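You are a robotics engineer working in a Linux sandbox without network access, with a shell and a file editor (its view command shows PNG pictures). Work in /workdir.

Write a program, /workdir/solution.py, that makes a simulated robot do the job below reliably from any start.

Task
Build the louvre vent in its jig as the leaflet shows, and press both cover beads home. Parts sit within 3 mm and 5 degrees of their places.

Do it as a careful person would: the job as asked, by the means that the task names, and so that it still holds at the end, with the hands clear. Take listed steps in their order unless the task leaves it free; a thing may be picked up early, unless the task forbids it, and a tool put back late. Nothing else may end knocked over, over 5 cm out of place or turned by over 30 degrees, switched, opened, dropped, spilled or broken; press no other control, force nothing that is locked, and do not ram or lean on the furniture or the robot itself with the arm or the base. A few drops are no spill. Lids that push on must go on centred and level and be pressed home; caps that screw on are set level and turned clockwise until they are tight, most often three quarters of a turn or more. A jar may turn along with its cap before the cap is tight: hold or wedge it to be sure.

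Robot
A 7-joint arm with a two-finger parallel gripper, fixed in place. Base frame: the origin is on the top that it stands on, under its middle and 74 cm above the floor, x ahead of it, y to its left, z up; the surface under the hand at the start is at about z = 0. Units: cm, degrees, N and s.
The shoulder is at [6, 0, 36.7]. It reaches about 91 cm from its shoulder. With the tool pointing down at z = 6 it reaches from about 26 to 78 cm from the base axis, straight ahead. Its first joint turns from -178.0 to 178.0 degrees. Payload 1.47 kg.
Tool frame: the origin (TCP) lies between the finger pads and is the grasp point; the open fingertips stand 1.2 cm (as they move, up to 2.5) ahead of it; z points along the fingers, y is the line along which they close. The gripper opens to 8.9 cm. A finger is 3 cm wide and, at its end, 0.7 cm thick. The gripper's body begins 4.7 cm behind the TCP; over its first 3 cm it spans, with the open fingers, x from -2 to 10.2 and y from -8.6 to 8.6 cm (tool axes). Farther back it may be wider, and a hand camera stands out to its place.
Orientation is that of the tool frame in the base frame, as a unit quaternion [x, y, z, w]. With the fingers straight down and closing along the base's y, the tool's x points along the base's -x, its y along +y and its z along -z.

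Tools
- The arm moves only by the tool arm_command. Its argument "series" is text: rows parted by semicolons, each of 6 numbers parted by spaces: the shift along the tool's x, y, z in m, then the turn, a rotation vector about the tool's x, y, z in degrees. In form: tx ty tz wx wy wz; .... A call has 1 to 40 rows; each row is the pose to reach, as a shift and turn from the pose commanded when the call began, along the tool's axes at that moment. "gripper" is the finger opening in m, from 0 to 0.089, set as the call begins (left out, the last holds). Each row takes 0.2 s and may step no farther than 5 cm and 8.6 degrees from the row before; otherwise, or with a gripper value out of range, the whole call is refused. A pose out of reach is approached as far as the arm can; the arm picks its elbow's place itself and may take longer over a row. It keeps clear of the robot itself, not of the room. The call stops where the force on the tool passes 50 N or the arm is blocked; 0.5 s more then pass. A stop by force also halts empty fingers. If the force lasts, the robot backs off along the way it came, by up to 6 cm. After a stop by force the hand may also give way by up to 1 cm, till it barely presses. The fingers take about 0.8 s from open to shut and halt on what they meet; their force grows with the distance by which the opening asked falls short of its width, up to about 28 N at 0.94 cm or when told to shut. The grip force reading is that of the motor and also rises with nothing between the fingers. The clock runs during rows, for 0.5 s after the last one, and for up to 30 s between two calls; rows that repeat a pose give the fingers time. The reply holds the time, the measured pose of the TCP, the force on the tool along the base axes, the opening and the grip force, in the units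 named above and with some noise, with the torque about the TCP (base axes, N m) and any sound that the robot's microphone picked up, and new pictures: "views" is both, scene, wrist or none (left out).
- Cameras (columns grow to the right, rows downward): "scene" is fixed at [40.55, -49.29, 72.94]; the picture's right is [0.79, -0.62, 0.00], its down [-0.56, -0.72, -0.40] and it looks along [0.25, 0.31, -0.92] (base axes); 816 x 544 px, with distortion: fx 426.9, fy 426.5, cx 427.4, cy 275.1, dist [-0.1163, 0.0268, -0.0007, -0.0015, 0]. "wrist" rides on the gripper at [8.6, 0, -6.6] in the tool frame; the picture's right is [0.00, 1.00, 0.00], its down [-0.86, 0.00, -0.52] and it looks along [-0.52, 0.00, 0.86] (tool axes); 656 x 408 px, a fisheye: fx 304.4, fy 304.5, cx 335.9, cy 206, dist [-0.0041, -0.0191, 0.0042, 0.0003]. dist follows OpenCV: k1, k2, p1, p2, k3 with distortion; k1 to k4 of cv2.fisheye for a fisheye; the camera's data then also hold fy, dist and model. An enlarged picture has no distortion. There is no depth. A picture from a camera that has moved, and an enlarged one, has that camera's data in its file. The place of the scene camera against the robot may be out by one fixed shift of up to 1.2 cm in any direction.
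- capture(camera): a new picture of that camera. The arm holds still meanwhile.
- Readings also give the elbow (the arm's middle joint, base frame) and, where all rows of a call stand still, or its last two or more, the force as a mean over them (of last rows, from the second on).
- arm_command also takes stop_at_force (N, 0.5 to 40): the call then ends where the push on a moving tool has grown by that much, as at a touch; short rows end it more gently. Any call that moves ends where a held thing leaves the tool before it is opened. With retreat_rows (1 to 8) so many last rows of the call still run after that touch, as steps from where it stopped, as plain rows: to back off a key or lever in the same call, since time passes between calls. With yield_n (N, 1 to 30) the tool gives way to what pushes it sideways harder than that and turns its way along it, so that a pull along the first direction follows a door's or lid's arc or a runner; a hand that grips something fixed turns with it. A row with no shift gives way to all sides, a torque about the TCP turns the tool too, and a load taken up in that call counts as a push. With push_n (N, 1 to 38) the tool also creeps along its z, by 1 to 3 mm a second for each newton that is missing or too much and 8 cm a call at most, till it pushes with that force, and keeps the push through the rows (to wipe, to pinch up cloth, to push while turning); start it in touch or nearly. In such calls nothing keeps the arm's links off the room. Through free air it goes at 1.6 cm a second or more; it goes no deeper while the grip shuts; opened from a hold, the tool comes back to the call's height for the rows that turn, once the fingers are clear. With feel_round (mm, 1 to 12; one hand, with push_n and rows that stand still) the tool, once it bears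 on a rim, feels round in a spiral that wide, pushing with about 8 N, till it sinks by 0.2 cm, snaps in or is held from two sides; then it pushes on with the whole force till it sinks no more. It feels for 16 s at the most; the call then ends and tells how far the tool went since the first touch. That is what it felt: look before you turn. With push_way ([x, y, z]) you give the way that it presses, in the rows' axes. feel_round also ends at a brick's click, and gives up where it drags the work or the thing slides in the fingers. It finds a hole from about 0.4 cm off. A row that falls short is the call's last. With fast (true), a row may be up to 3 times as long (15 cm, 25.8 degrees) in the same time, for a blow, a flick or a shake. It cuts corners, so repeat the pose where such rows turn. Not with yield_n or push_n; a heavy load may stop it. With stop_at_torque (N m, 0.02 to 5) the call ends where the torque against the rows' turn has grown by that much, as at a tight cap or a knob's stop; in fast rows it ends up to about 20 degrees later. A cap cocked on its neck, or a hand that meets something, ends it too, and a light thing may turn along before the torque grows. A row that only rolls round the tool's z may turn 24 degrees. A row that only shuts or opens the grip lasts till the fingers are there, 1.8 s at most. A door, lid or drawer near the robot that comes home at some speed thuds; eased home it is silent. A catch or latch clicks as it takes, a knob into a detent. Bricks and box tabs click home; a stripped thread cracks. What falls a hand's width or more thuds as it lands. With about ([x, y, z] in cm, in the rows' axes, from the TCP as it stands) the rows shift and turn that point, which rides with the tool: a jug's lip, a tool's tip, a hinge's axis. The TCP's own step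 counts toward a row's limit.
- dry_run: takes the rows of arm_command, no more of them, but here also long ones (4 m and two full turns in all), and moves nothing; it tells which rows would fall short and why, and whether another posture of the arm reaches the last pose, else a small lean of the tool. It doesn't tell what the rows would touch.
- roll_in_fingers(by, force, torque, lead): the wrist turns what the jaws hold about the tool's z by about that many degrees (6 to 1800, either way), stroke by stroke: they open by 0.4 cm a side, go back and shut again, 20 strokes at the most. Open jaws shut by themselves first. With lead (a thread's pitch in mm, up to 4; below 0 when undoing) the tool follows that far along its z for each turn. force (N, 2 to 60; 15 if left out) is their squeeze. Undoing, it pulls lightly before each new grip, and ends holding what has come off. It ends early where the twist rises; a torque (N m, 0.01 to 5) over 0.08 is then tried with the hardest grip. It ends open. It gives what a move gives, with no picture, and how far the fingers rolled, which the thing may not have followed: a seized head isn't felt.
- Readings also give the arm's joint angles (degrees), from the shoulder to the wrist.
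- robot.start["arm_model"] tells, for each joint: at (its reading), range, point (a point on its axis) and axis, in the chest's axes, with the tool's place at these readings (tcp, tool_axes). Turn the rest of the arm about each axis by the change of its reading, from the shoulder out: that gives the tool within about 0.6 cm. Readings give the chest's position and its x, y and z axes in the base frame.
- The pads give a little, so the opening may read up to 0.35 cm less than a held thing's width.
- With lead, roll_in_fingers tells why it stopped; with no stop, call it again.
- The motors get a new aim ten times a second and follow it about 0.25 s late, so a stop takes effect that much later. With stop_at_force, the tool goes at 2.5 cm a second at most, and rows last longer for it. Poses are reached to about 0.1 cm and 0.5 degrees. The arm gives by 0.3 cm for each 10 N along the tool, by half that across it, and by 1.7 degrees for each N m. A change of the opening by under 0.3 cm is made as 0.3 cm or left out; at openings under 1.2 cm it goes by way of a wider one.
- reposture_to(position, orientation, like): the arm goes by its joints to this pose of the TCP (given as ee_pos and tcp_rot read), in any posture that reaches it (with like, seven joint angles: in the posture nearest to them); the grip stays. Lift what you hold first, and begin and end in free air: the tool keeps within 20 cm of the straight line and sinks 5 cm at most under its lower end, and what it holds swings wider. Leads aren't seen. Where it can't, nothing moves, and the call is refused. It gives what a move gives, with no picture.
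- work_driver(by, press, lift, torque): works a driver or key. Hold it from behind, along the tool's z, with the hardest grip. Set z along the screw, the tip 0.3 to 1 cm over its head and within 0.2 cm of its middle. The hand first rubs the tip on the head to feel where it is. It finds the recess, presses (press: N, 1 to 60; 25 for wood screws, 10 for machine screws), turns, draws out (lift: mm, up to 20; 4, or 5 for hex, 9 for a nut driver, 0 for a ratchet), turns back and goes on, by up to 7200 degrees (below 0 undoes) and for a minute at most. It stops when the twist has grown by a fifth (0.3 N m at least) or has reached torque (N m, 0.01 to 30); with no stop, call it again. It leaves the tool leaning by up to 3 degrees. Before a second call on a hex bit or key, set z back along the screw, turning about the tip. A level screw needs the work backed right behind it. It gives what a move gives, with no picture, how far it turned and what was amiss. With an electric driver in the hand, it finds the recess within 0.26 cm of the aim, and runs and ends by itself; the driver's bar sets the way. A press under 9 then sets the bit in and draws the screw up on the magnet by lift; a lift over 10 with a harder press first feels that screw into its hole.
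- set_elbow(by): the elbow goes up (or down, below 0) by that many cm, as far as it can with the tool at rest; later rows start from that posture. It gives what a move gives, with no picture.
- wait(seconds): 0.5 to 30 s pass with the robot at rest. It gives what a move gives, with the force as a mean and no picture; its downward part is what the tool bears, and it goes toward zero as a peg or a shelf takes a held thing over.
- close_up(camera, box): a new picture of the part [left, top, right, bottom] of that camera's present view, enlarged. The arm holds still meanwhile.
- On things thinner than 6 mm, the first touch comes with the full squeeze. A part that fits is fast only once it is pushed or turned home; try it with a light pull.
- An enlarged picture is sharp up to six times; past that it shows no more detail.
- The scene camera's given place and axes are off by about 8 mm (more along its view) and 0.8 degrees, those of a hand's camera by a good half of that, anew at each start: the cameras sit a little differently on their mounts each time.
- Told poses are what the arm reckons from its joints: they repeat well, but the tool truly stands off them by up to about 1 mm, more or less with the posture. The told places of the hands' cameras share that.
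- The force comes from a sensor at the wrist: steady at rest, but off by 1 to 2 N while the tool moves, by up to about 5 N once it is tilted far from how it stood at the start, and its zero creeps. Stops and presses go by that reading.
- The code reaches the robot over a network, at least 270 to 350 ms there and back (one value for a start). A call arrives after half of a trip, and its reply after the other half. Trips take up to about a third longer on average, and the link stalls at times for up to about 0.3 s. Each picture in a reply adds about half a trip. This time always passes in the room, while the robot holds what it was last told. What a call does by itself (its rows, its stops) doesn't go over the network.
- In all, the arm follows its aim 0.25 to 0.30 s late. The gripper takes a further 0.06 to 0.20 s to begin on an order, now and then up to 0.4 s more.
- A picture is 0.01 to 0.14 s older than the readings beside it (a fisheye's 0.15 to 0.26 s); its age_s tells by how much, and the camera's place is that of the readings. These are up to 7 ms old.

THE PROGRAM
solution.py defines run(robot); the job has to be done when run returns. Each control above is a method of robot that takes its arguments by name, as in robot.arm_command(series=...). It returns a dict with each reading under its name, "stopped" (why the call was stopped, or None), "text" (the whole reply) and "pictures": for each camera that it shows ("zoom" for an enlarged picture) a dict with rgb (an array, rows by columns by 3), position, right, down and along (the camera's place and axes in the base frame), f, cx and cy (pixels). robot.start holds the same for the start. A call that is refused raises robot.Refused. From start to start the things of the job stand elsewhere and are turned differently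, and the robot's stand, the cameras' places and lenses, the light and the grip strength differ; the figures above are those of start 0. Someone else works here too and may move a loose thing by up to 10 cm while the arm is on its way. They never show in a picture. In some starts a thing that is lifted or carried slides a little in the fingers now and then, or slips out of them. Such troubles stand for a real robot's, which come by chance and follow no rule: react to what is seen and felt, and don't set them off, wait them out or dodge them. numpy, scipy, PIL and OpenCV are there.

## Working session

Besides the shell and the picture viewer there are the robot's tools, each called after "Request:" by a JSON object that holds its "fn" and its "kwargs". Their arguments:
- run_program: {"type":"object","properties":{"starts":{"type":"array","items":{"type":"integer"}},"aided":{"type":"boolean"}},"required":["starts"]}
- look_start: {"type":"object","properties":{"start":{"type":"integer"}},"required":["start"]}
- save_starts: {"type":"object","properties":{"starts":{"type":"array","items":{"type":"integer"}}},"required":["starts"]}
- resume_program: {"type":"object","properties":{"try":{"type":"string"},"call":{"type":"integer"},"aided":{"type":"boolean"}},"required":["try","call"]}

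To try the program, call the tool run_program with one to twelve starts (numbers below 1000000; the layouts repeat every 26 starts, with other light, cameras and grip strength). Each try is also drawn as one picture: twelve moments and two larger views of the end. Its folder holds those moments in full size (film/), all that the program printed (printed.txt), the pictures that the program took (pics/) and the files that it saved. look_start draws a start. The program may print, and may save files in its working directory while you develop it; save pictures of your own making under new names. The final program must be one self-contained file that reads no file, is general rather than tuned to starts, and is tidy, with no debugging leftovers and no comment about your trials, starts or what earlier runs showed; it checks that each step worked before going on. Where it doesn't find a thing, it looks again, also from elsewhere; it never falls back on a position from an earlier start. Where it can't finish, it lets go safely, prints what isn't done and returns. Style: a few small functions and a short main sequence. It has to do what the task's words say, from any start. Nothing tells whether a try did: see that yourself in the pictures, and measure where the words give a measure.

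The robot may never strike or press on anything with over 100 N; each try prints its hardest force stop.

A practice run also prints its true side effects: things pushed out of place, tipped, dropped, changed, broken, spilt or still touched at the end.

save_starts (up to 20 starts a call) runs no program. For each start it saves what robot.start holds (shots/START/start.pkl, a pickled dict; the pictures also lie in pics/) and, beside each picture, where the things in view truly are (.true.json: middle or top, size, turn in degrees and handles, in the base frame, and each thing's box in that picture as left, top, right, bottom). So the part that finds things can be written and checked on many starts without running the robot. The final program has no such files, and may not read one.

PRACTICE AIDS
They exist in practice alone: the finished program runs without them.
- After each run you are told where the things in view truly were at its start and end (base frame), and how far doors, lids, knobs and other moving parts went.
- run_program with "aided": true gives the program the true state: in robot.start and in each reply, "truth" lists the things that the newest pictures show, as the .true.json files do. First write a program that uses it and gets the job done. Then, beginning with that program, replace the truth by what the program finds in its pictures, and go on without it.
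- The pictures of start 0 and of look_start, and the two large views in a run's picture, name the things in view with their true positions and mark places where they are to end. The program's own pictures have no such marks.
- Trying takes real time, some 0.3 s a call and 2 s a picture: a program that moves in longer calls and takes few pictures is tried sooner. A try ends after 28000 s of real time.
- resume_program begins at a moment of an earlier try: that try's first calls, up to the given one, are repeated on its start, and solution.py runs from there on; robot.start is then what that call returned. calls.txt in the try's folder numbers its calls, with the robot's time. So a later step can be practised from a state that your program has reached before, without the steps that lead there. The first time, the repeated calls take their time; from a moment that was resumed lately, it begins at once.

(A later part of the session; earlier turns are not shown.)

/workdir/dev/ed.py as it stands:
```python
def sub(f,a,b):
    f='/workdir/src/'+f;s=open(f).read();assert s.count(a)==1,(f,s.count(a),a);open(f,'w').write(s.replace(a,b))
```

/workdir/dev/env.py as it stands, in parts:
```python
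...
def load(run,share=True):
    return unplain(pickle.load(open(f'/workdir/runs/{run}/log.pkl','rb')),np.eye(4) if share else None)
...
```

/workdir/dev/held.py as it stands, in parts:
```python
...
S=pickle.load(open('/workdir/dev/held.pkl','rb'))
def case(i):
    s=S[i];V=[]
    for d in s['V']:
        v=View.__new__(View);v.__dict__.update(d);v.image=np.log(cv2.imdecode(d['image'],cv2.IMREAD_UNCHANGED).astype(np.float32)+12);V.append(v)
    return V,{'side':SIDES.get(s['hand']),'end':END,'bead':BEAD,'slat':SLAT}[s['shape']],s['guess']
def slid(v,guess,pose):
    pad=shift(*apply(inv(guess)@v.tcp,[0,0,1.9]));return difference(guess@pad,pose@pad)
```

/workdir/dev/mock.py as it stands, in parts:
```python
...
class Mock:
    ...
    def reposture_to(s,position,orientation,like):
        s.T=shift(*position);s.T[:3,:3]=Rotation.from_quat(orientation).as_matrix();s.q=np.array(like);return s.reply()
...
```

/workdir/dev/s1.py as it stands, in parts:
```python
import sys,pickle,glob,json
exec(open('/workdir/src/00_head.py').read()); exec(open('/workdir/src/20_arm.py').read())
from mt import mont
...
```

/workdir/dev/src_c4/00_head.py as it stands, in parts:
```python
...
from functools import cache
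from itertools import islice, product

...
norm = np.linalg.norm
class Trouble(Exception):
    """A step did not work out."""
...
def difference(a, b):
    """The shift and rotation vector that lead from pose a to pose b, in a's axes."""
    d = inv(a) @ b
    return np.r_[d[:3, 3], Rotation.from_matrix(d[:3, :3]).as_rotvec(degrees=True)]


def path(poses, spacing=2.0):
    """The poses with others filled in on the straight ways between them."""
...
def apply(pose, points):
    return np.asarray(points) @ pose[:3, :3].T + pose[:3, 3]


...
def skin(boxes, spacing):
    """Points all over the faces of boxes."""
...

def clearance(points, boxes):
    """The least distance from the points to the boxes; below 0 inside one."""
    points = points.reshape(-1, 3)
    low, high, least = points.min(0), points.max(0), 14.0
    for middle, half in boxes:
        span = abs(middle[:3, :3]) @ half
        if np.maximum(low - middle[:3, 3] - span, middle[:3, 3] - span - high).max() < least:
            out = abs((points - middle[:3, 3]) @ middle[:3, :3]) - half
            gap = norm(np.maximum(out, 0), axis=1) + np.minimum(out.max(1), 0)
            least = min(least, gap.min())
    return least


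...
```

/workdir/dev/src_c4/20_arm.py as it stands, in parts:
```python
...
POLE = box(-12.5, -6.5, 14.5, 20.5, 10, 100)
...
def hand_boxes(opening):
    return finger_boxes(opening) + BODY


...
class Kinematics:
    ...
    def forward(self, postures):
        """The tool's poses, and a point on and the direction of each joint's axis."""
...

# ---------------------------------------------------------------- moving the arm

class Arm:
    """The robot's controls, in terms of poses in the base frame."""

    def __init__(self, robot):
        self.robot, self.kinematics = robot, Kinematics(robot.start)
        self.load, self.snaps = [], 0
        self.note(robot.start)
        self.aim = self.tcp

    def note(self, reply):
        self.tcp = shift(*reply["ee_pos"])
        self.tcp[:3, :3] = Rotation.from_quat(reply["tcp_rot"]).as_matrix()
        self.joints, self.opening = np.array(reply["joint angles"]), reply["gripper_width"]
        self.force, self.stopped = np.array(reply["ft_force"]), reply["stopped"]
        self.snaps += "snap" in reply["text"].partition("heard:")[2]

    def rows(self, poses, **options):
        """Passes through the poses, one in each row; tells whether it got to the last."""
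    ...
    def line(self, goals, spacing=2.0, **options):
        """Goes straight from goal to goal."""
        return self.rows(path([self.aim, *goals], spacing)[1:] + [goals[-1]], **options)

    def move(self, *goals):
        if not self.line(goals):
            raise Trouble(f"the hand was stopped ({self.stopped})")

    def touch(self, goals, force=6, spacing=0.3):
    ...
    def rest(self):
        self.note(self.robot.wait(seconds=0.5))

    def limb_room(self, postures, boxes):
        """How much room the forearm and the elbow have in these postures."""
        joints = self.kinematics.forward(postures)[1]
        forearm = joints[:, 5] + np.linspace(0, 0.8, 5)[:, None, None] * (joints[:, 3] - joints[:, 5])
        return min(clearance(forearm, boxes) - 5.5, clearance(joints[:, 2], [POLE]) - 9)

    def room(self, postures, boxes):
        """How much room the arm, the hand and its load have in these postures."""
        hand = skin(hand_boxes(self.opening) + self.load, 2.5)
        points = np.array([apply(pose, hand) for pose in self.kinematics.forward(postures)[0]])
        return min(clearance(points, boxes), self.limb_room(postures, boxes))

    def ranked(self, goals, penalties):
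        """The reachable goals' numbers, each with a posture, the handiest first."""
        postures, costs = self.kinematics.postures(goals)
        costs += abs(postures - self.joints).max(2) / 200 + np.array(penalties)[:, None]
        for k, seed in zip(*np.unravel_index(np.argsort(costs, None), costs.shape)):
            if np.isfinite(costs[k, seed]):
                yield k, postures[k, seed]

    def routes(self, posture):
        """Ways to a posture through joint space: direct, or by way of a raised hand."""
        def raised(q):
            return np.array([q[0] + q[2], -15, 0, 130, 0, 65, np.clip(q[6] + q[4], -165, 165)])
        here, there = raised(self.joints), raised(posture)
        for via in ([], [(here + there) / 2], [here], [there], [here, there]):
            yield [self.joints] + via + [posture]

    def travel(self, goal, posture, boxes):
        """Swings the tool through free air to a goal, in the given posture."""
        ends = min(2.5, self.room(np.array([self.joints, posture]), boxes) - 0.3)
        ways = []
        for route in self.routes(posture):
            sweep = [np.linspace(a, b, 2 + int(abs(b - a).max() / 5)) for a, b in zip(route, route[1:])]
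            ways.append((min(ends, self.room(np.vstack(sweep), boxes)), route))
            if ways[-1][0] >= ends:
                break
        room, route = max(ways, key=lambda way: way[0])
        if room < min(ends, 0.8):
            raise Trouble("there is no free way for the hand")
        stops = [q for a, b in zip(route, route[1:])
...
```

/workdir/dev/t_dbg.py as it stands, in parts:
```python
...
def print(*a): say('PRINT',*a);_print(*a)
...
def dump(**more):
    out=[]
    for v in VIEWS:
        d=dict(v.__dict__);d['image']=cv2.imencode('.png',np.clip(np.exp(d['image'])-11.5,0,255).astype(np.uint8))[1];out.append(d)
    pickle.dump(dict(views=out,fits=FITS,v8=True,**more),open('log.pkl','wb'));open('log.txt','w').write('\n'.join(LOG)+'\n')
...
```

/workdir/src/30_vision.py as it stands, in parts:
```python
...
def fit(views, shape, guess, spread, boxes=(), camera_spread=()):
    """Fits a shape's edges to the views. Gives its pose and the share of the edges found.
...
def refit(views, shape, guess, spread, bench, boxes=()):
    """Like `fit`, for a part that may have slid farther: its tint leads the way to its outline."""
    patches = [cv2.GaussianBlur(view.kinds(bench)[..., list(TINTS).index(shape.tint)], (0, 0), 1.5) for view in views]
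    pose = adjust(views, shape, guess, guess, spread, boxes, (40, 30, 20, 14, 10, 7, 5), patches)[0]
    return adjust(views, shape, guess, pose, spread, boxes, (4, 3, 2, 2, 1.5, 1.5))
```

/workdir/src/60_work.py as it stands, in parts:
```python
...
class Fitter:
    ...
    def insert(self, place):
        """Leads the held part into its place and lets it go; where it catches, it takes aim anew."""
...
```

```bash
cd /workdir && cat dev/held.py dev/h3.py; ls runs | tail -20; du -sh runs; df -h /workdir | tail -1; cat runs/018_start26/log.txt | head -90
```

```text
from env import *
S=pickle.load(open('/workdir/dev/held.pkl','rb'))
def case(i):
    s=S[i];V=[]
    for d in s['V']:
        v=View.__new__(View);v.__dict__.update(d);v.image=np.log(cv2.imdecode(d['image'],cv2.IMREAD_UNCHANGED).astype(np.float32)+12);V.append(v)
    return V,{'side':SIDES.get(s['hand']),'end':END,'bead':BEAD,'slat':SLAT}[s['shape']],s['guess']
def slid(v,guess,pose):
    pad=shift(*apply(inv(guess)@v.tcp,[0,0,1.9]));return difference(guess@pad,pose@pad)
from held import *
SP=np.array([.4,.08,.4,.2,3,.25]);out={}
for i in range(int(sys.argv[1]),len(S),2):
    V,sh,g=case(i);p,s=refit(V,sh,g,SP,S[i]['bench']);out[i]=(p,s);d=slid(V[0],g,p)
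    if s<.75 or abs(d[4])>.7 or abs(d[[0,2]]).max()>.2: print(i,S[i]['run'][-2:],sh.name,f"{S[i]['share']:.2f} -> {s:.2f}",d,flush=True)
pickle.dump(out,open(f'held_new{sys.argv[1]}.pkl','wb'))
013_start14
013_start16
013_start23
013_start3
013_start8
014_start24
015_start24
016_start24
017_start5
017_start6
018_start26
018_start29
018_start30
018_start35
018_start39
018_start40
018_start42
018_start47
018_start49
018_start51
2.1G	runs
/dev/vda        252G  3.8G   78G   5% /
== side call 46 t=102.3
  fit#0 side v[14, 15] 0.92 d=[ 0.01 -0.11 -0.04  3.07  0.47 -0.09]
  fit#1 side v[14, 15] 0.91 d=[0.01 0.02 0.08 0.26 0.01 0.01]
  fit#2 side v[14, 15] 0.90 d=[ 0.01 -0.02 -0.04  0.76  0.48 -0.1 ]
  fit#3 side v[14, 15] 0.49 d=[-0.09 -0.52  0.18 -0.39  0.28 -0.42]
  fit#4 side v[14, 15] 0.54 d=[ 0.44  0.27  0.15 -0.06 -0.15 -0.43]
  fit#5 side v[14, 15] 0.54 d=[-0.08  0.06  0.07  0.4  -0.2   0.02]
  fit#6 side v[14, 15] 0.62 d=[ 0.    0.01 -0.    0.   -0.    0.  ]
  fit#7 side v[14, 15] 0.95 d=[ 0.    0.    0.    0.   -0.01  0.  ]
  fit#8 side v[14, 15] 0.80 d=[ 0.    0.   -0.   -0.   -0.03 -0.02]
  fit#9 side v[14, 15] 0.73 d=[-0.    0.   -0.   -0.02  0.01 -0.  ]
  fit#10 side v[14, 15] 0.78 d=[ 0.    0.    0.    0.02  0.01 -0.  ]
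  fit#11 side v[14, 15] 0.62 d=[ 0.   -0.01 -0.01 -0.    0.01 -0.04]
  fit#12 side v[14, 15] 0.71 d=[ 0.   -0.   -0.    0.02 -0.01 -0.01]
  fit#13 side v[14, 15] 0.81 d=[-0.    0.   -0.   -0.02  0.02 -0.  ]
 locate c53 t114.4 side [28.93 19.99  2.01] yaw -2.7 roll -1 pitch 0.0
 grip c54 t121.5 3.60 -> 3.56
  fit#14 side v[16] 0.96 d=[ 0.04 -0.06  0.05  0.01 -0.06 -0.04]
 touch c58 t132.3 left 0.07 [ 0.03  0.06  0.02 -0.01 -0.09  0.08] F[-0.8  0.4  0.2]
 grip c59 t134.2 0.00 -> 2.2
 pick c60 t136.6 grasp [  0.64  -0.    -0.11   0.   -15.     0.  ] to [42.16 -7.44  4.77] roll 0
  fit#15 side v[17] 0.89 d=[-0.03 -0.02 -0.07  0.01  0.24 -0.12]
  fit#16 group v[17] 0.91 d=[ 0.03  0.04 -0.02 -0.12  0.12  0.12]
 sight c67 t146.1 slid [-0.03 -0.02 -0.07  0.01  0.24 -0.12] seat [ 0.03  0.04 -0.02 -0.12  0.12  0.12]
 touch c69 t151.0 left 0.06 [-0.02 -0.   -0.05 -0.09  0.18 -0.14] F[-0.3  0.4 -1.2]
 touch c70 t154.2 left 0.11 [ 0.   -0.07  0.08  0.13 -0.11 -0.33] F[-2.1 -2.4  0.3]
 grip c72 t157.2 2.90 -> 2.84
 release c73 t159.1 
  fit#17 group v[18] 0.71 d=[ 0.01 -0.02  0.07 -0.06  0.08  0.02]
  fit#18 side v[18] 0.98 d=[ 0.03  0.02  0.02  0.01 -0.13 -0.03]
  fit#19 side v[18] 0.94 d=[ 0.09  0.02 -0.38  0.01 -0.12 -0.03]
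 deviation c75 t160.4 [ 0.03  0.02  0.02  0.01 -0.13 -0.03]
== side call 76 t=162.6
  fit#20 side v[19, 20] 0.84 d=[-0.08 -0.03  0.07  1.53 -0.51  0.02]
  fit#21 side v[19, 20] 0.47 d=[0.06 0.11 0.19 0.29 0.24 0.02]
  fit#22 side v[19, 20] 0.84 d=[-0.08  0.02  0.07  0.45 -0.51  0.03]
  fit#23 side v[19, 20] 0.48 d=[-0.15 -0.11  0.33  0.05 -0.25  0.32]
  fit#24 side v[19, 20] 0.46 d=[-0.2  -0.11 -0.01 -0.01  0.08  0.53]
  fit#25 side v[19, 20] 0.50 d=[-0.07  0.42  0.27 -0.35 -0.41 -0.32]
  fit#26 side v[19, 20] 0.71 d=[-0.   -0.    0.   -0.   -0.02 -0.01]
  fit#27 side v[19, 20] 0.62 d=[-0.    0.01 -0.   -0.    0.01 -0.  ]
  fit#28 side v[19, 20] 0.73 d=[ 0.   -0.   -0.    0.01  0.01 -0.01]
  fit#29 side v[19, 20] 0.72 d=[ 0.    0.   -0.   -0.02 -0.01 -0.01]
  fit#30 side v[19, 20] 0.63 d=[ 0.   -0.   -0.    0.01 -0.01 -0.01]
  fit#31 side v[19, 20] 0.90 d=[ 0.01  0.   -0.   -0.01 -0.01 -0.01]
  fit#32 side v[19, 20] 0.75 d=[ 0.   -0.   -0.    0.01  0.01 -0.  ]
  fit#33 side v[19, 20] 0.66 d=[-0.    0.   -0.    0.   -0.02 -0.01]
 locate c82 t169.7 side [21.48 13.43  1.95] yaw -6.7 roll 0 pitch 0.0
 grip c83 t177.1 3.60 -> 3.56
  fit#34 side v[21] 0.98 d=[ 0.09 -0.02  0.08 -0.02 -0.16  0.05]
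 touch c87 t184.7 left 0.01 [ 0.01  0.01  0.01 -0.06 -0.1   0.17] F[-0.9  0.7 -0.1]
 grip c88 t186.5 0.00 -> 2.2
 pick c89 t189.6 grasp [  1.23  -0.     0.02   0.   -30.    -0.  ] to [27.84 -7.44  4.77] roll 0
  fit#35 side v[22] 0.65 d=[-0.17 -0.   -0.03 -0.    0.09  0.  ]
  fit#36 side v[22] 0.72 d=[-0.13 -0.03 -0.05 -0.07  0.07  0.05]
  fit#37 side v[22] 0.70 d=[ 0.02 -0.01 -0.01 -0.   -0.   -0.01]
  fit#38 side v[22] 0.56 d=[ 0.01  0.07  0.07  0.02  0.66 -0.39]
  fit#39 side v[22] 0.66 d=[-0.16 -0.   -0.06  0.   -0.27 -0.  ]
  fit#40 group v[22] 0.78 d=[ 0.06 -0.04 -0.04 -0.05  0.06 -0.09]
 sight c96 t198.9 slid [-0.11 -0.04 -0.06 -0.07  0.07  0.04] seat [ 0.06 -0.04 -0.04 -0.05  0.06 -0.09]
 touch c98 t204.1 left 0.04 [ 0.01 -0.04  0.01  0.1  -0.1  -0.17] F[-0.2  0.5 -1.3]
 touch c99 t207.6 left 0.08 [0.04 0.06 0.04 0.08 0.   0.09] F[ 0.3  0.6 -0.3]
 grip c101 t210.8 2.90 -> 2.84
 release c102 t212.6 
  fit#41 group v[23] 0.74 d=[-0.02  0.    0.04 -0.03  0.03  0.02]
  fit#42 side v[23] 0.96 d=[ 0.15 -0.02  0.01 -0.02 -0.02 -0.02]
  fit#43 side v[23] 0.97 d=[ 0.17 -0.02 -0.42 -0.02 -0.02 -0.02]
 deviation c104 t213.9 [ 0.17 -0.02  0.03 -0.02 -0.02 -0.02]
== end call 105 t=216.1
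  fit#44 end v[24, 25] 0.98 d=[-0.19  0.02  0.87 -0.49 -0.22 -0.11]
  fit#45 end v[24, 25] 0.98 d=[-0.02 -0.02  0.02  0.18 -0.05  0.2 ]
  fit#46 end v[24, 25] 0.98 d=[-0.19 -0.04  0.87  0.32 -0.23 -0.1 ]
  fit#47 end v[24, 25] 0.23 d=[ 0.16 -0.28 -0.   -0.97 -0.09 -0.15]
  fit#48 end v[24, 25] 0.22 d=[-0.62  0.36 -0.28  0.57  0.07 -0.02]
  fit#49 end v[24, 25] 0.24 d=[ 0.17  0.24 -0.02  0.15 -0.03  0.03]
 locate c111 t222.9 end [ 55.91 -54.09   2.06] yaw 35.5 roll 0 pitch -0.1
 grip c112 t227.8 3.87 -> 3.84
  fit#50 end v[26] 0.94 d=[-0.    0.   -0.01 -0.25 -0.12 -0.01]
 touch c116 t236.8 left 0.05 [ 0.03 -0.02  0.03  0.21  0.08 -0.  ] F[-0.5  0.2 -0.1]
 grip c117 t238.8 0.00 -> 1.8
 pick c118 t241.3 grasp [ 1.    0.17 -0.06  4.   -0.    0.  ] to [ 21.73 -43.23   4.  ] roll 0
 touch c123 t255.2 left 0.04 [ 0.04  0.01 -0.01 -0.28 -0.17  0.06] F[-0.6  0.  -0.4]
   STOP 124 arm_command stopped in row 15: the force on the tool changed by as much as was asked; the commanded pose now lies on the row's line, as far along as the tool got [-0.6, -0.1, 0.3]
 touch c124 t258.9 left 0.65 [-0.05  0.01  0.65 -0.05 -0.13  0.06] F[-0.6 -0.1  0.3]
 grip c125 t260.6 2.83 -> 2.8
 release c126 t262.4 
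 put_down c126 t262.4 
  fit#51 end v[27, 28] 0.94 d=[-0.08  0.01  0.05 -0.18 -1.61  0.17]
  fit#52 end v[27, 28] 0.95 d=[-0.01 -0.17  0.02  0.19 -0.11 -0.  ]
  fit#53 end v[27, 28] 0.94 d=[-0.08  0.    0.05  0.21 -1.61  0.16]
```

```bash
cd /workdir/dev && cat > h4.py <<'E'
from held import *
SP=np.array([.4,.08,.4,.2,3,.25]);IH=np.array([0.12, 0.08, 0.08, 0.15, 0.4, 0.25]);out={}
for i in range(int(sys.argv[1]),len(S),2):
    V,sh,g=case(i);p,s=refit(V,sh,g,SP,S[i]['bench']);q,t=fit(V,sh,g,IH);d=slid(V[0],g,p);e=slid(V[0],g,q)
    out[i]=(p,s,q,t)
    if max(s,t)<.75 or s>t+.04 or abs(e[4])>.7: print(i,S[i]['run'][-2:],sh.name,f"firm {t:.2f}",e,f"slid {s:.2f}",d,flush=True)
pickle.dump(out,open(f'held_new{sys.argv[1]}.pkl','wb'))
E
(python3 h4.py 0 > /tmp/a0 &  python3 h4.py 1 > /tmp/a1; wait); sort -n /tmp/a0 /tmp/a1
```

```text
11 t5 slat firm 0.66 [ 0.02 -0.01 -0.   -0.   -0.02  0.05] slid 0.68 [ 0.04 -0.01 -0.16 -0.   -1.23  0.07]
12 t5 slat firm 0.74 [-0.01  0.01  0.    0.   -0.    0.03] slid 0.71 [-0.04  0.01 -0.04  0.   -0.65  0.04]
29 t6 slat firm 0.80 [ 0.04 -0.03 -0.02  0.    0.03  0.01] slid 0.86 [ 0.11 -0.03 -0.19  0.   -0.56 -0.  ]
30 t6 slat firm 0.79 [ 0.03 -0.02 -0.02  0.01  0.03  0.05] slid 0.85 [ 0.06 -0.01 -0.14  0.02 -1.14  0.03]
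35 t6 bead firm 0.63 [-0.1  -0.04  0.14  0.   -0.51 -0.08] slid 0.85 [-0.05 -0.03 -0.03  0.   -3.48  0.  ]
36 t6 bead firm 0.56 [-0.11 -0.15  0.12  0.   -0.55 -0.27] slid 0.62 [ 0.02 -0.13  0.09  0.01 -1.63 -0.21]
63 40 slat firm 0.76 [ 0.03  0.01 -0.02  0.01  0.02 -0.06] slid 0.81 [ 0.01 -0.01 -0.29  0.01 -0.79 -0.02]
64 40 slat firm 0.76 [ 0.    0.01 -0.01  0.01 -0.02 -0.08] slid 0.81 [-0.04 -0.02 -0.27  0.01 -0.85 -0.04]
84 47 side firm 0.85 [-0.2   0.07 -0.22 -0.   -0.55 -0.31] slid 0.97 [-0.22  0.07 -0.34  0.01  0.21 -0.28]
89 47 side firm 0.73 [-0.01 -0.03 -0.1  -0.    0.33  0.18] slid 0.88 [-0.01 -0.05 -0.14 -0.    2.37 -0.36]
92 47 end firm 0.66 [ 0.14  0.04 -0.18 -0.01  0.54 -0.01] slid 0.92 [ 0.37  0.07 -0.41 -0.06 -0.78 -0.43]
93 47 end firm 0.65 [ 0.18  0.01 -0.1  -0.01 -0.16 -0.04] slid 0.91 [ 0.42  0.04 -0.35 -0.09 -1.72 -0.41]
94 47 end firm 0.67 [ 0.07  0.01 -0.08 -0.02 -0.31 -0.09] slid 0.93 [ 0.27  0.04 -0.26 -0.05 -1.29 -0.37]
95 47 end firm 0.91 [ 0.24  0.05 -0.22 -0.02 -1.12 -0.18] slid 0.92 [ 0.25  0.05 -0.23 -0.04 -1.22 -0.19]
96 47 end firm 0.92 [ 0.21  0.03 -0.2  -0.   -0.91 -0.28] slid 0.92 [ 0.22  0.03 -0.21 -0.01 -0.98 -0.28]
98 47 end firm 0.68 [-0.19 -0.01 -0.2   0.04 -0.35 -0.18] slid 0.91 [-0.41 -0.05 -0.43 -0.01  0.95 -0.43]
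99 47 end firm 0.91 [-0.21 -0.04 -0.21  0.    1.14 -0.27] slid 0.92 [-0.23 -0.05 -0.23 -0.07  1.33 -0.28]
100 47 end firm 0.67 [-0.01  0.   -0.01  0.03  0.21 -0.08] slid 0.92 [-0.22 -0.04 -0.23 -0.05  1.47 -0.31]
108 47 slat firm 0.77 [ 0.04 -0.08 -0.   -0.01 -0.   -0.2 ] slid 0.83 [ 0.24 -0.08 -0.05 -0.01 -0.24 -0.2 ]
109 47 slat firm 0.61 [ 0.   -0.05  0.01  0.01 -0.01 -0.08] slid 0.73 [ 0.32 -0.06  0.14  0.01 -1.18 -0.11]
114 47 slat firm 0.69 [-0.04  0.01  0.01  0.   -0.03  0.06] slid 0.69 [-0.22  0.01  0.14  0.01 -0.35  0.07]
115 47 slat firm 0.76 [-0.   -0.    0.   -0.   -0.01 -0.02] slid 0.80 [ 0.15 -0.01 -0.11 -0.    0.45 -0.02]
116 47 slat firm 0.81 [-0.01 -0.02  0.01 -0.01 -0.01 -0.03] slid 0.85 [ 0.1  -0.02 -0.2  -0.01  1.04 -0.03]
117 47 slat firm 0.76 [ 0.01 -0.    0.01 -0.   -0.01 -0.03] slid 0.82 [ 0.12 -0.   -0.18 -0.01  1.07 -0.02]
127 47 bead firm 0.68 [-0.06 -0.01 -0.    0.   -0.09 -0.06] slid 0.78 [-0.07  0.03 -0.27  0.   -0.96 -0.21]
135 49 slat firm 0.79 [ 0.01  0.02 -0.01  0.01  0.02  0.03] slid 0.85 [ 0.04  0.02 -0.07  0.01 -0.76  0.07]
```

```bash
cd /workdir && cp -r src dev/src_c5 && cat > /tmp/e1.py <<'E'
import sys;sys.path.insert(0,'/workdir/dev')
from ed import sub
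sub('00_head.py','''def clearance(points, boxes):
    """The least distance from the points to the boxes; below 0 inside one."""
    points = points.reshape(-1, 3)
    low, high, least = points.min(0), points.max(0), 14.0
    for middle, half in boxes:
        span = abs(middle[:3, :3]) @ half
        if np.maximum(low - middle[:3, 3] - span, middle[:3, 3] - span - high).max() < least:
            out = abs((points - middle[:3, 3]) @ middle[:3, :3]) - half
            gap = norm(np.maximum(out, 0), axis=1) + np.minimum(out.max(1), 0)
            least = min(least, gap.min())
    return least
''','''def distances(points, boxes, most=3.0):
    """Each point's distance to the nearest box, up to a most; below 0 inside one."""
    flat = points.reshape(-1, 3)
    low, high, least = flat.min(0), flat.max(0), np.full(len(flat), most)
    for middle, half in boxes:
        span = abs(middle[:3, :3]) @ half
        if np.maximum(low - middle[:3, 3] - span, middle[:3, 3] - span - high).max() < most:
            out = abs(middle[:3, :3].T @ (flat - middle[:3, 3]).T) - half[:, None]
            least = np.minimum(least, norm(np.maximum(out, 0), axis=0) + np.minimum(out.max(0), 0))
    return least.reshape(points.shape[:-1])


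def clearance(points, boxes):
    return distances(points, boxes, 1.0).min()
''')
s=open('/workdir/src/20_arm.py').read()
i=s.index('    def limb_room(');
s=s[:i]+'''    def limb_room(self, postures, boxes):
        """How much room the forearm and the elbow have in each of the postures."""
        joints = self.kinematics.forward(postures)[1]
        forearm = joints[:, 5] + np.linspace(0, 0.8, 5)[:, None, None] * (joints[:, 3] - joints[:, 5])
        return np.minimum(distances(forearm, boxes, 9).min(0) - 5.5, distances(joints[:, 2], [POLE], 12) - 9)

    def room(self, postures, boxes):
        """How much room the arm, the hand and its load have in each of the postures."""
        hand = skin(hand_boxes(self.opening) + self.load, 2.5)
        points = np.array([apply(pose, hand) for pose in self.kinematics.forward(postures)[0]])
        return np.minimum(distances(points, boxes).min(1), self.limb_room(postures, boxes))

    def ranked(self, goals, penalties):
        """The reachable goals' numbers, each with a posture, the handiest first."""
        postures, costs = self.kinematics.postures(goals)
        costs += abs(postures - self.joints).max(2) / 200 + np.array(penalties)[:, None]
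        for k, seed in zip(*np.unravel_index(np.argsort(costs, None), costs.shape)):
            if np.isfinite(costs[k, seed]):
                yield k, postures[k, seed]

    def swings_freely(self, a, b, boxes):
        """Whether the arm keeps its distance between two postures; near a tight one it may keep less."""
        room = self.room(between(a, b, 2), boxes)
        growth = 0.2 * np.arange(len(room)) - 0.5
        needed = np.minimum(room[0] + growth, room[-1] + growth[::-1])
        return (room >= np.clip(needed, min(0.5, room[0], room[-1]), 2)).all()

    def route(self, posture, boxes):
        """A chain of free swings to a posture. Where one is not enough, trees of them grow from both ends."""
        if self.swings_freely(self.joints, posture, boxes):
            return [self.joints, posture]
        trees, (low, high) = ([[self.joints]], [[posture]]), self.kinematics.range.T
        for scale in np.linspace(0.3, 2, 1000):
            stop = self.joints + self.random.uniform() * (posture - self.joints)
            stop = np.clip(stop + scale * self.random.normal(0, SCATTER), low + 10, np.minimum(high - 10, FOLDED))
            if self.room(stop[None], boxes) > 2.5:
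                chains = [min(tree, key=lambda chain: norm((chain[-1] - stop) * LEVERS)) for tree in trees]
                linked = [self.swings_freely(chain[-1], stop, boxes) for chain in chains]
                if all(linked):
                    return self.shortened(chains[0] + [stop] + chains[1][::-1], boxes)
                for tree, chain in compress(zip(trees, chains), linked):
                    tree.append(chain + [stop])
        raise Trouble("there is no free way for the hand")

    def shortened(self, chain, boxes):
        if len(chain) < 3:
            return chain
        skip = next((k for k in range(len(chain) - 1, 1, -1) if self.swings_freely(chain[0], chain[k], boxes)), 1)
        return chain[:1] + self.shortened(chain[skip:], boxes)

    def travel(self, goal, posture, boxes):
        """Swings the tool through free air to a goal, in the given posture."""
        route = self.route(posture, boxes)
        stops = [stop for a, b in zip(route, route[1:]) for stop in between(a, b, 55)[1:]]
        for pose, stop in zip([*self.kinematics.forward(np.array(stops))[0][:-1], goal], stops):
            self.swing(pose, stop)
        self.rest()

    def swing(self, goal, posture):
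        """Goes to a goal by the joints or, if the robot refuses that, along the same way by rows."""
        quaternion = Rotation.from_matrix(goal[:3, :3]).as_quat()
        try:
            self.note(self.robot.reposture_to(position=goal[:3, 3].tolist(), like=posture.tolist(),
                                              orientation=quaternion.tolist()))
        except self.robot.Refused:
            return self.move(*self.kinematics.forward(between(self.joints, posture, 3))[0][1:-1], goal)
        self.aim = self.tcp if self.stopped else goal
        if self.stopped:
            raise Trouble(f"the arm was stopped on its way ({self.stopped})")
'''
open('/workdir/src/20_arm.py','w').write(s)
sub('00_head.py','from itertools import islice, product','from itertools import compress, islice, product')
sub('20_arm.py','''# ---------------------------------------------------------------- moving the arm

''','''# ---------------------------------------------------------------- moving the arm

LEVERS = np.radians([55, 55, 40, 45, 25, 30, 14])  # about how far the hand goes for a degree of each joint
SCATTER = np.array([20, 20, 0, 20, 15, 25, 50])  # how far off the direct way a detour is sought
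FOLDED = np.array([180, 180, 180, 150, 180, 110, 180])  # up to here the arm stays clear of itself


def between(a, b, spacing):
    """Postures on the straight way from one to another."""
    return np.linspace(a, b, 2 + int(norm((b - a) * LEVERS) / spacing))


''')
sub('20_arm.py','''        self.load, self.snaps = [], 0
''','''        self.load, self.snaps, self.random = [], 0, np.random.default_rng(0)
''')
sub('20_arm.py','''        if not self.line(goals):
            raise Trouble(f"the hand was stopped ({self.stopped})")
''','''        if not self.line(goals) or norm(difference(self.tcp, goals[-1])[:3]) > 1:
            raise Trouble(f"the hand was stopped ({self.stopped})")
''')
E
python3 /tmp/e1.py && python3 - <<'E'
import pickle
s=pickle.load(open('/workdir/shots/0/start.pkl','rb'));print(s['arm_model']['range'])
E
grep -h "STOP" runs/018*/log.txt | sed 's/STOP [0-9]*//; s/row [0-9]*/row N/; s/\[.*//' | sort | uniq -c; grep -h PRINT runs/018*/log.txt | sort | uniq -c | sort -rn | cut -c1-260
```

```text
[[-175.0, 175.0], [-116.0, 118.0], [-175.0, 175.0], [-3.0, 181.0], [-175.0, 175.0], [-95.0, 178.0], [-175.0, 175.0]]
     50     arm_command stopped in row N: the force on the tool changed by as much as was asked; the commanded pose now lies on the row's line, as far along as the tool got 
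      2     arm_command stopped in row N: the force on the tool passed its limit at 52 N (the readings are from after the stop); the commanded pose is now the measured one 
      1     arm_command stopped in row N: the force on the tool passed its limit at 77 N (the readings are from after the stop); the commanded pose is now the measured one 
      6     arm_command stopped in row N: the held thing left the tool; the commanded pose is now the measured one 
      1     reposture_to the held thing left the tool; the commanded pose is now the measured one 
     14 PRINT Mishap with a side: there is no free way for the hand.
      9 PRINT Mishap with a bead: there is no free way for the hand.
      7 PRINT Mishap with a end: there is no free way for the hand.
      3 PRINT The vent is built and both beads have snapped home.
      3 PRINT Mishap with a end: the arm cannot get there (it found no way there; nothing moved).
      1 PRINT The vent is not finished: the jig is not to be seen. Not built in: no part.
      1 PRINT The vent is not finished: a side could not be put in its place. Not built in: side, side, end, end, bead, bead, slat, slat, slat, slat, slat, slat.
      1 PRINT The vent is not finished: a side could not be put in its place. Not built in: side, end, end, bead, bead, slat, slat, slat, slat, slat, slat.
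      1 PRINT The vent is not finished: a end could not be put in its place. Not built in: end, bead, bead, slat, slat, slat, slat, slat, slat.
      1 PRINT The vent is not finished: a bead has not snapped home. Not built in: no part.
      1 PRINT The vent is not finished: a bead could not be put in its place. Not built in: bead, bead.
      1 PRINT Mishap with a slat: the hand was stopped (stopped in row 8: the held thing left the tool; the commanded pose is now the measured one).
      1 PRINT Mishap with a slat: the hand was stopped (stopped in row 7: the held thing left the tool; the commanded pose is now the measured one).
      1 PRINT Mishap with a slat: the hand was stopped (stopped in row 6: the held thing left the tool; the commanded pose is now the measured one).
      1 PRINT Mishap with a slat: it does not go in.
      1 PRINT Mishap with a side: the hand was stopped (stopped in row 5: the held thing left the tool; the commanded pose is now the measured one).
      1 PRINT Mishap with a side: the fingers met something on their way down.
      1 PRINT Mishap with a side: the fingers did not close on it.
      1 PRINT Mishap with a side: it has not stayed in its place.
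      1 PRINT Mishap with a end: the hand was stopped (stopped in row 5: the held thing left the tool; the commanded pose is now the measured one).
      1 PRINT Mishap with a bead: the hand was stopped (stopped in row 6: the held thing left the tool; the commanded pose is now the measured one).
      1 PRINT Mishap with a bead: the fingers did not close on it.
      1 PRINT Mishap with a bead: the arm was stopped on its way (the held thing left the tool; the commanded pose is now the measured one).
      1 PRINT Mishap with a bead: it has slipped out of the fingers.
      1 PRINT Mishap with a bead: a bead is not to be found.
      1 PRINT Mishap with a bead: a bead has not snapped home.
```

```bash
cd /workdir && grep -B8 -A3 "at 52 N" runs/018*/log.txt | cut -c1-200 | grep -v "fit#"; grep -h -B3 -A3 "snap" runs/018_start{26,42,49}/log.txt | grep -v "fit#" | cut -c1-150 | head -50
```

```text
runs/018_start47/log.txt- touch c754 t1528.9 left 0.06 [ 0.01 -0.06  0.01  0.04  0.11  0.05] F[ 0.2 -0.1 -0.4]
runs/018_start47/log.txt- push c755 t1531.2 z 7.29 F[-12.8   2.3  39.5]
runs/018_start47/log.txt- grip c758 t1536.7 0.00 -> 0.0
runs/018_start47/log.txt- touch c761 t1543.4 left 0.05 [ 0.01 -0.03 -0.03 -0.11  0.04 -0.32] F[0.  0.1 0. ]
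runs/018_start47/log.txt- push c762 t1545.6 z 7.29 F[-16.9  -1.4  40.4]
runs/018_start47/log.txt- grip c765 t1551.2 0.00 -> 0.0
runs/018_start47/log.txt- touch c768 t1557.7 left 0.02 [ 0.01  0.01 -0.01 -0.04 -0.11  0.05] F[ 0.2  0.  -0.2]
runs/018_start47/log.txt- push c769 t1560.0 z 7.29 F[-20.8   0.7  40.7]
runs/018_start47/log.txt:   STOP 770 arm_command stopped in row 6: the force on the tool passed its limit at 52 N (the readings are from after the stop); the commanded pose is now the measured one [-2
runs/018_start47/log.txt- grip c772 t1565.7 0.00 -> 0.0
runs/018_start47/log.txt- touch c775 t1572.2 left 0.03 [-0.02 -0.02  0.01 -0.26 -0.02 -0.06] F[ 0.3  0.  -0.4]
runs/018_start47/log.txt- push c776 t1574.4 z 7.29 F[-18.   -1.2  39.2]
runs/018_start47/log.txt:   STOP 777 arm_command stopped in row 7: the force on the tool passed its limit at 52 N (the readings are from after the stop); the commanded pose is now the measured one [-0
runs/018_start47/log.txt-PRINT Mishap with a bead: a bead has not snapped home.
runs/018_start47/log.txt-PRINT The vent is not finished: a bead has not snapped home. Not built in: no part.
runs/018_start47/log.txt- let_go c780 t1581.8 
 grip c372 t788.5 0.00 -> 0.0
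   STOP 375 arm_command stopped in row 13: the force on the tool changed by as much as was asked; the commanded pose now lies on the row's line, as fa
 touch c375 t795.3 left 0.45 [ 0.19  0.02  0.41 -0.13  0.08 -0.15] F[0.1 0.2 1.6]
   HEARD 376 snap
 push c376 t797.6 z 8.67 F[-7.7  4.9 38.9]
 grip c378 t801.2 0.00 -> 0.0
   STOP 382 arm_command stopped in row 12: the force on the tool changed by as much as was asked; the commanded pose now lies on the row's line, as fa
--
 grip c417 t890.1 0.00 -> 0.0
   STOP 420 arm_command stopped in row 12: the force on the tool changed by as much as was asked; the commanded pose now lies on the row's line, as fa
 touch c420 t896.5 left 0.49 [-0.07  0.09  0.48  0.08  0.24 -0.09] F[-0.2  0.6  1.7]
   HEARD 421 snap
 push c421 t898.9 z 8.26 F[-12.2   4.8  38.6]
 grip c423 t902.3 0.00 -> 0.0
   STOP 426 arm_command stopped in row 12: the force on the tool changed by as much as was asked; the commanded pose now lies on the row's line, as fa
 touch c426 t908.8 left 0.37 [ 0.02  0.08  0.36 -0.    0.16 -0.01] F[-0.1  0.1  0.8]
 push c427 t911.1 z 8.27 F[-12.    2.5  37.6]
 press_home c428 t912.9 
PRINT The vent is built and both beads have snapped home.
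 let_go c430 t916.2 
cam [ 0.   -0.54 -0.19 -0.44  0.02  0.16] t 916.2
--
 grip c412 t872.8 0.00 -> 0.0
   STOP 415 arm_command stopped in row 12: the force on the tool changed by as much as was asked; the commanded pose now lies on the row's line, as fa
 touch c415 t879.7 left 0.43 [ 0.17  0.01  0.4  -0.11 -0.1  -0.07] F[ 0.3  0.5 -0.1]
   HEARD 416 snap
 push c416 t882.0 z 8.66 F[-4.4  6.3 36.6]
 grip c418 t885.6 0.00 -> 0.0
   STOP 422 arm_command stopped in row 12: the force on the tool changed by as much as was asked; the commanded pose now lies on the row's line, as fa
--
 grip c456 t974.8 0.00 -> 0.0
   STOP 459 arm_command stopped in row 11: the force on the tool changed by as much as was asked; the commanded pose now lies on the row's line, as fa
 touch c459 t981.1 left 0.45 [-0.03  0.    0.45 -0.    0.16 -0.02] F[ 0.1  0.2 -0.5]
   HEARD 460 snap
 push c460 t983.4 z 8.23 F[-12.4   3.9  38.4]
 grip c462 t986.9 0.00 -> 0.0
   STOP 465 arm_command stopped in row 12: the force on the tool changed by as much as was asked; the commanded pose now lies on the row's line, as fa
 touch c465 t993.7 left 0.32 [-0.    0.02  0.32 -0.    0.16 -0.02] F[0.  0.2 0.3]
 push c466 t996.1 z 8.26 F[-12.3   2.1  39. ]
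 press_home c467 t998.0 
PRINT The vent is built and both beads have snapped home.
 let_go c469 t1001.4 
cam [-0.06 -0.07  0.76  0.13  0.49  0.36] t 1001.4
--
 grip c447 t1005.8 0.00 -> 0.0
   STOP 450 arm_command stopped in row 11: the force on the tool changed by as much as was asked; the commanded pose now lies on the row's line, as fa
 touch c450 t1012.5 left 0.44 [-0.   -0.01  0.44  0.08  0.08 -0.25] F[ 0.2 -0.4  0.9]
   HEARD 451 snap
 push c451 t1014.9 z 8.23 F[ -4.3 -12.1  36.7]
 grip c453 t1018.6 0.00 -> 0.0
```

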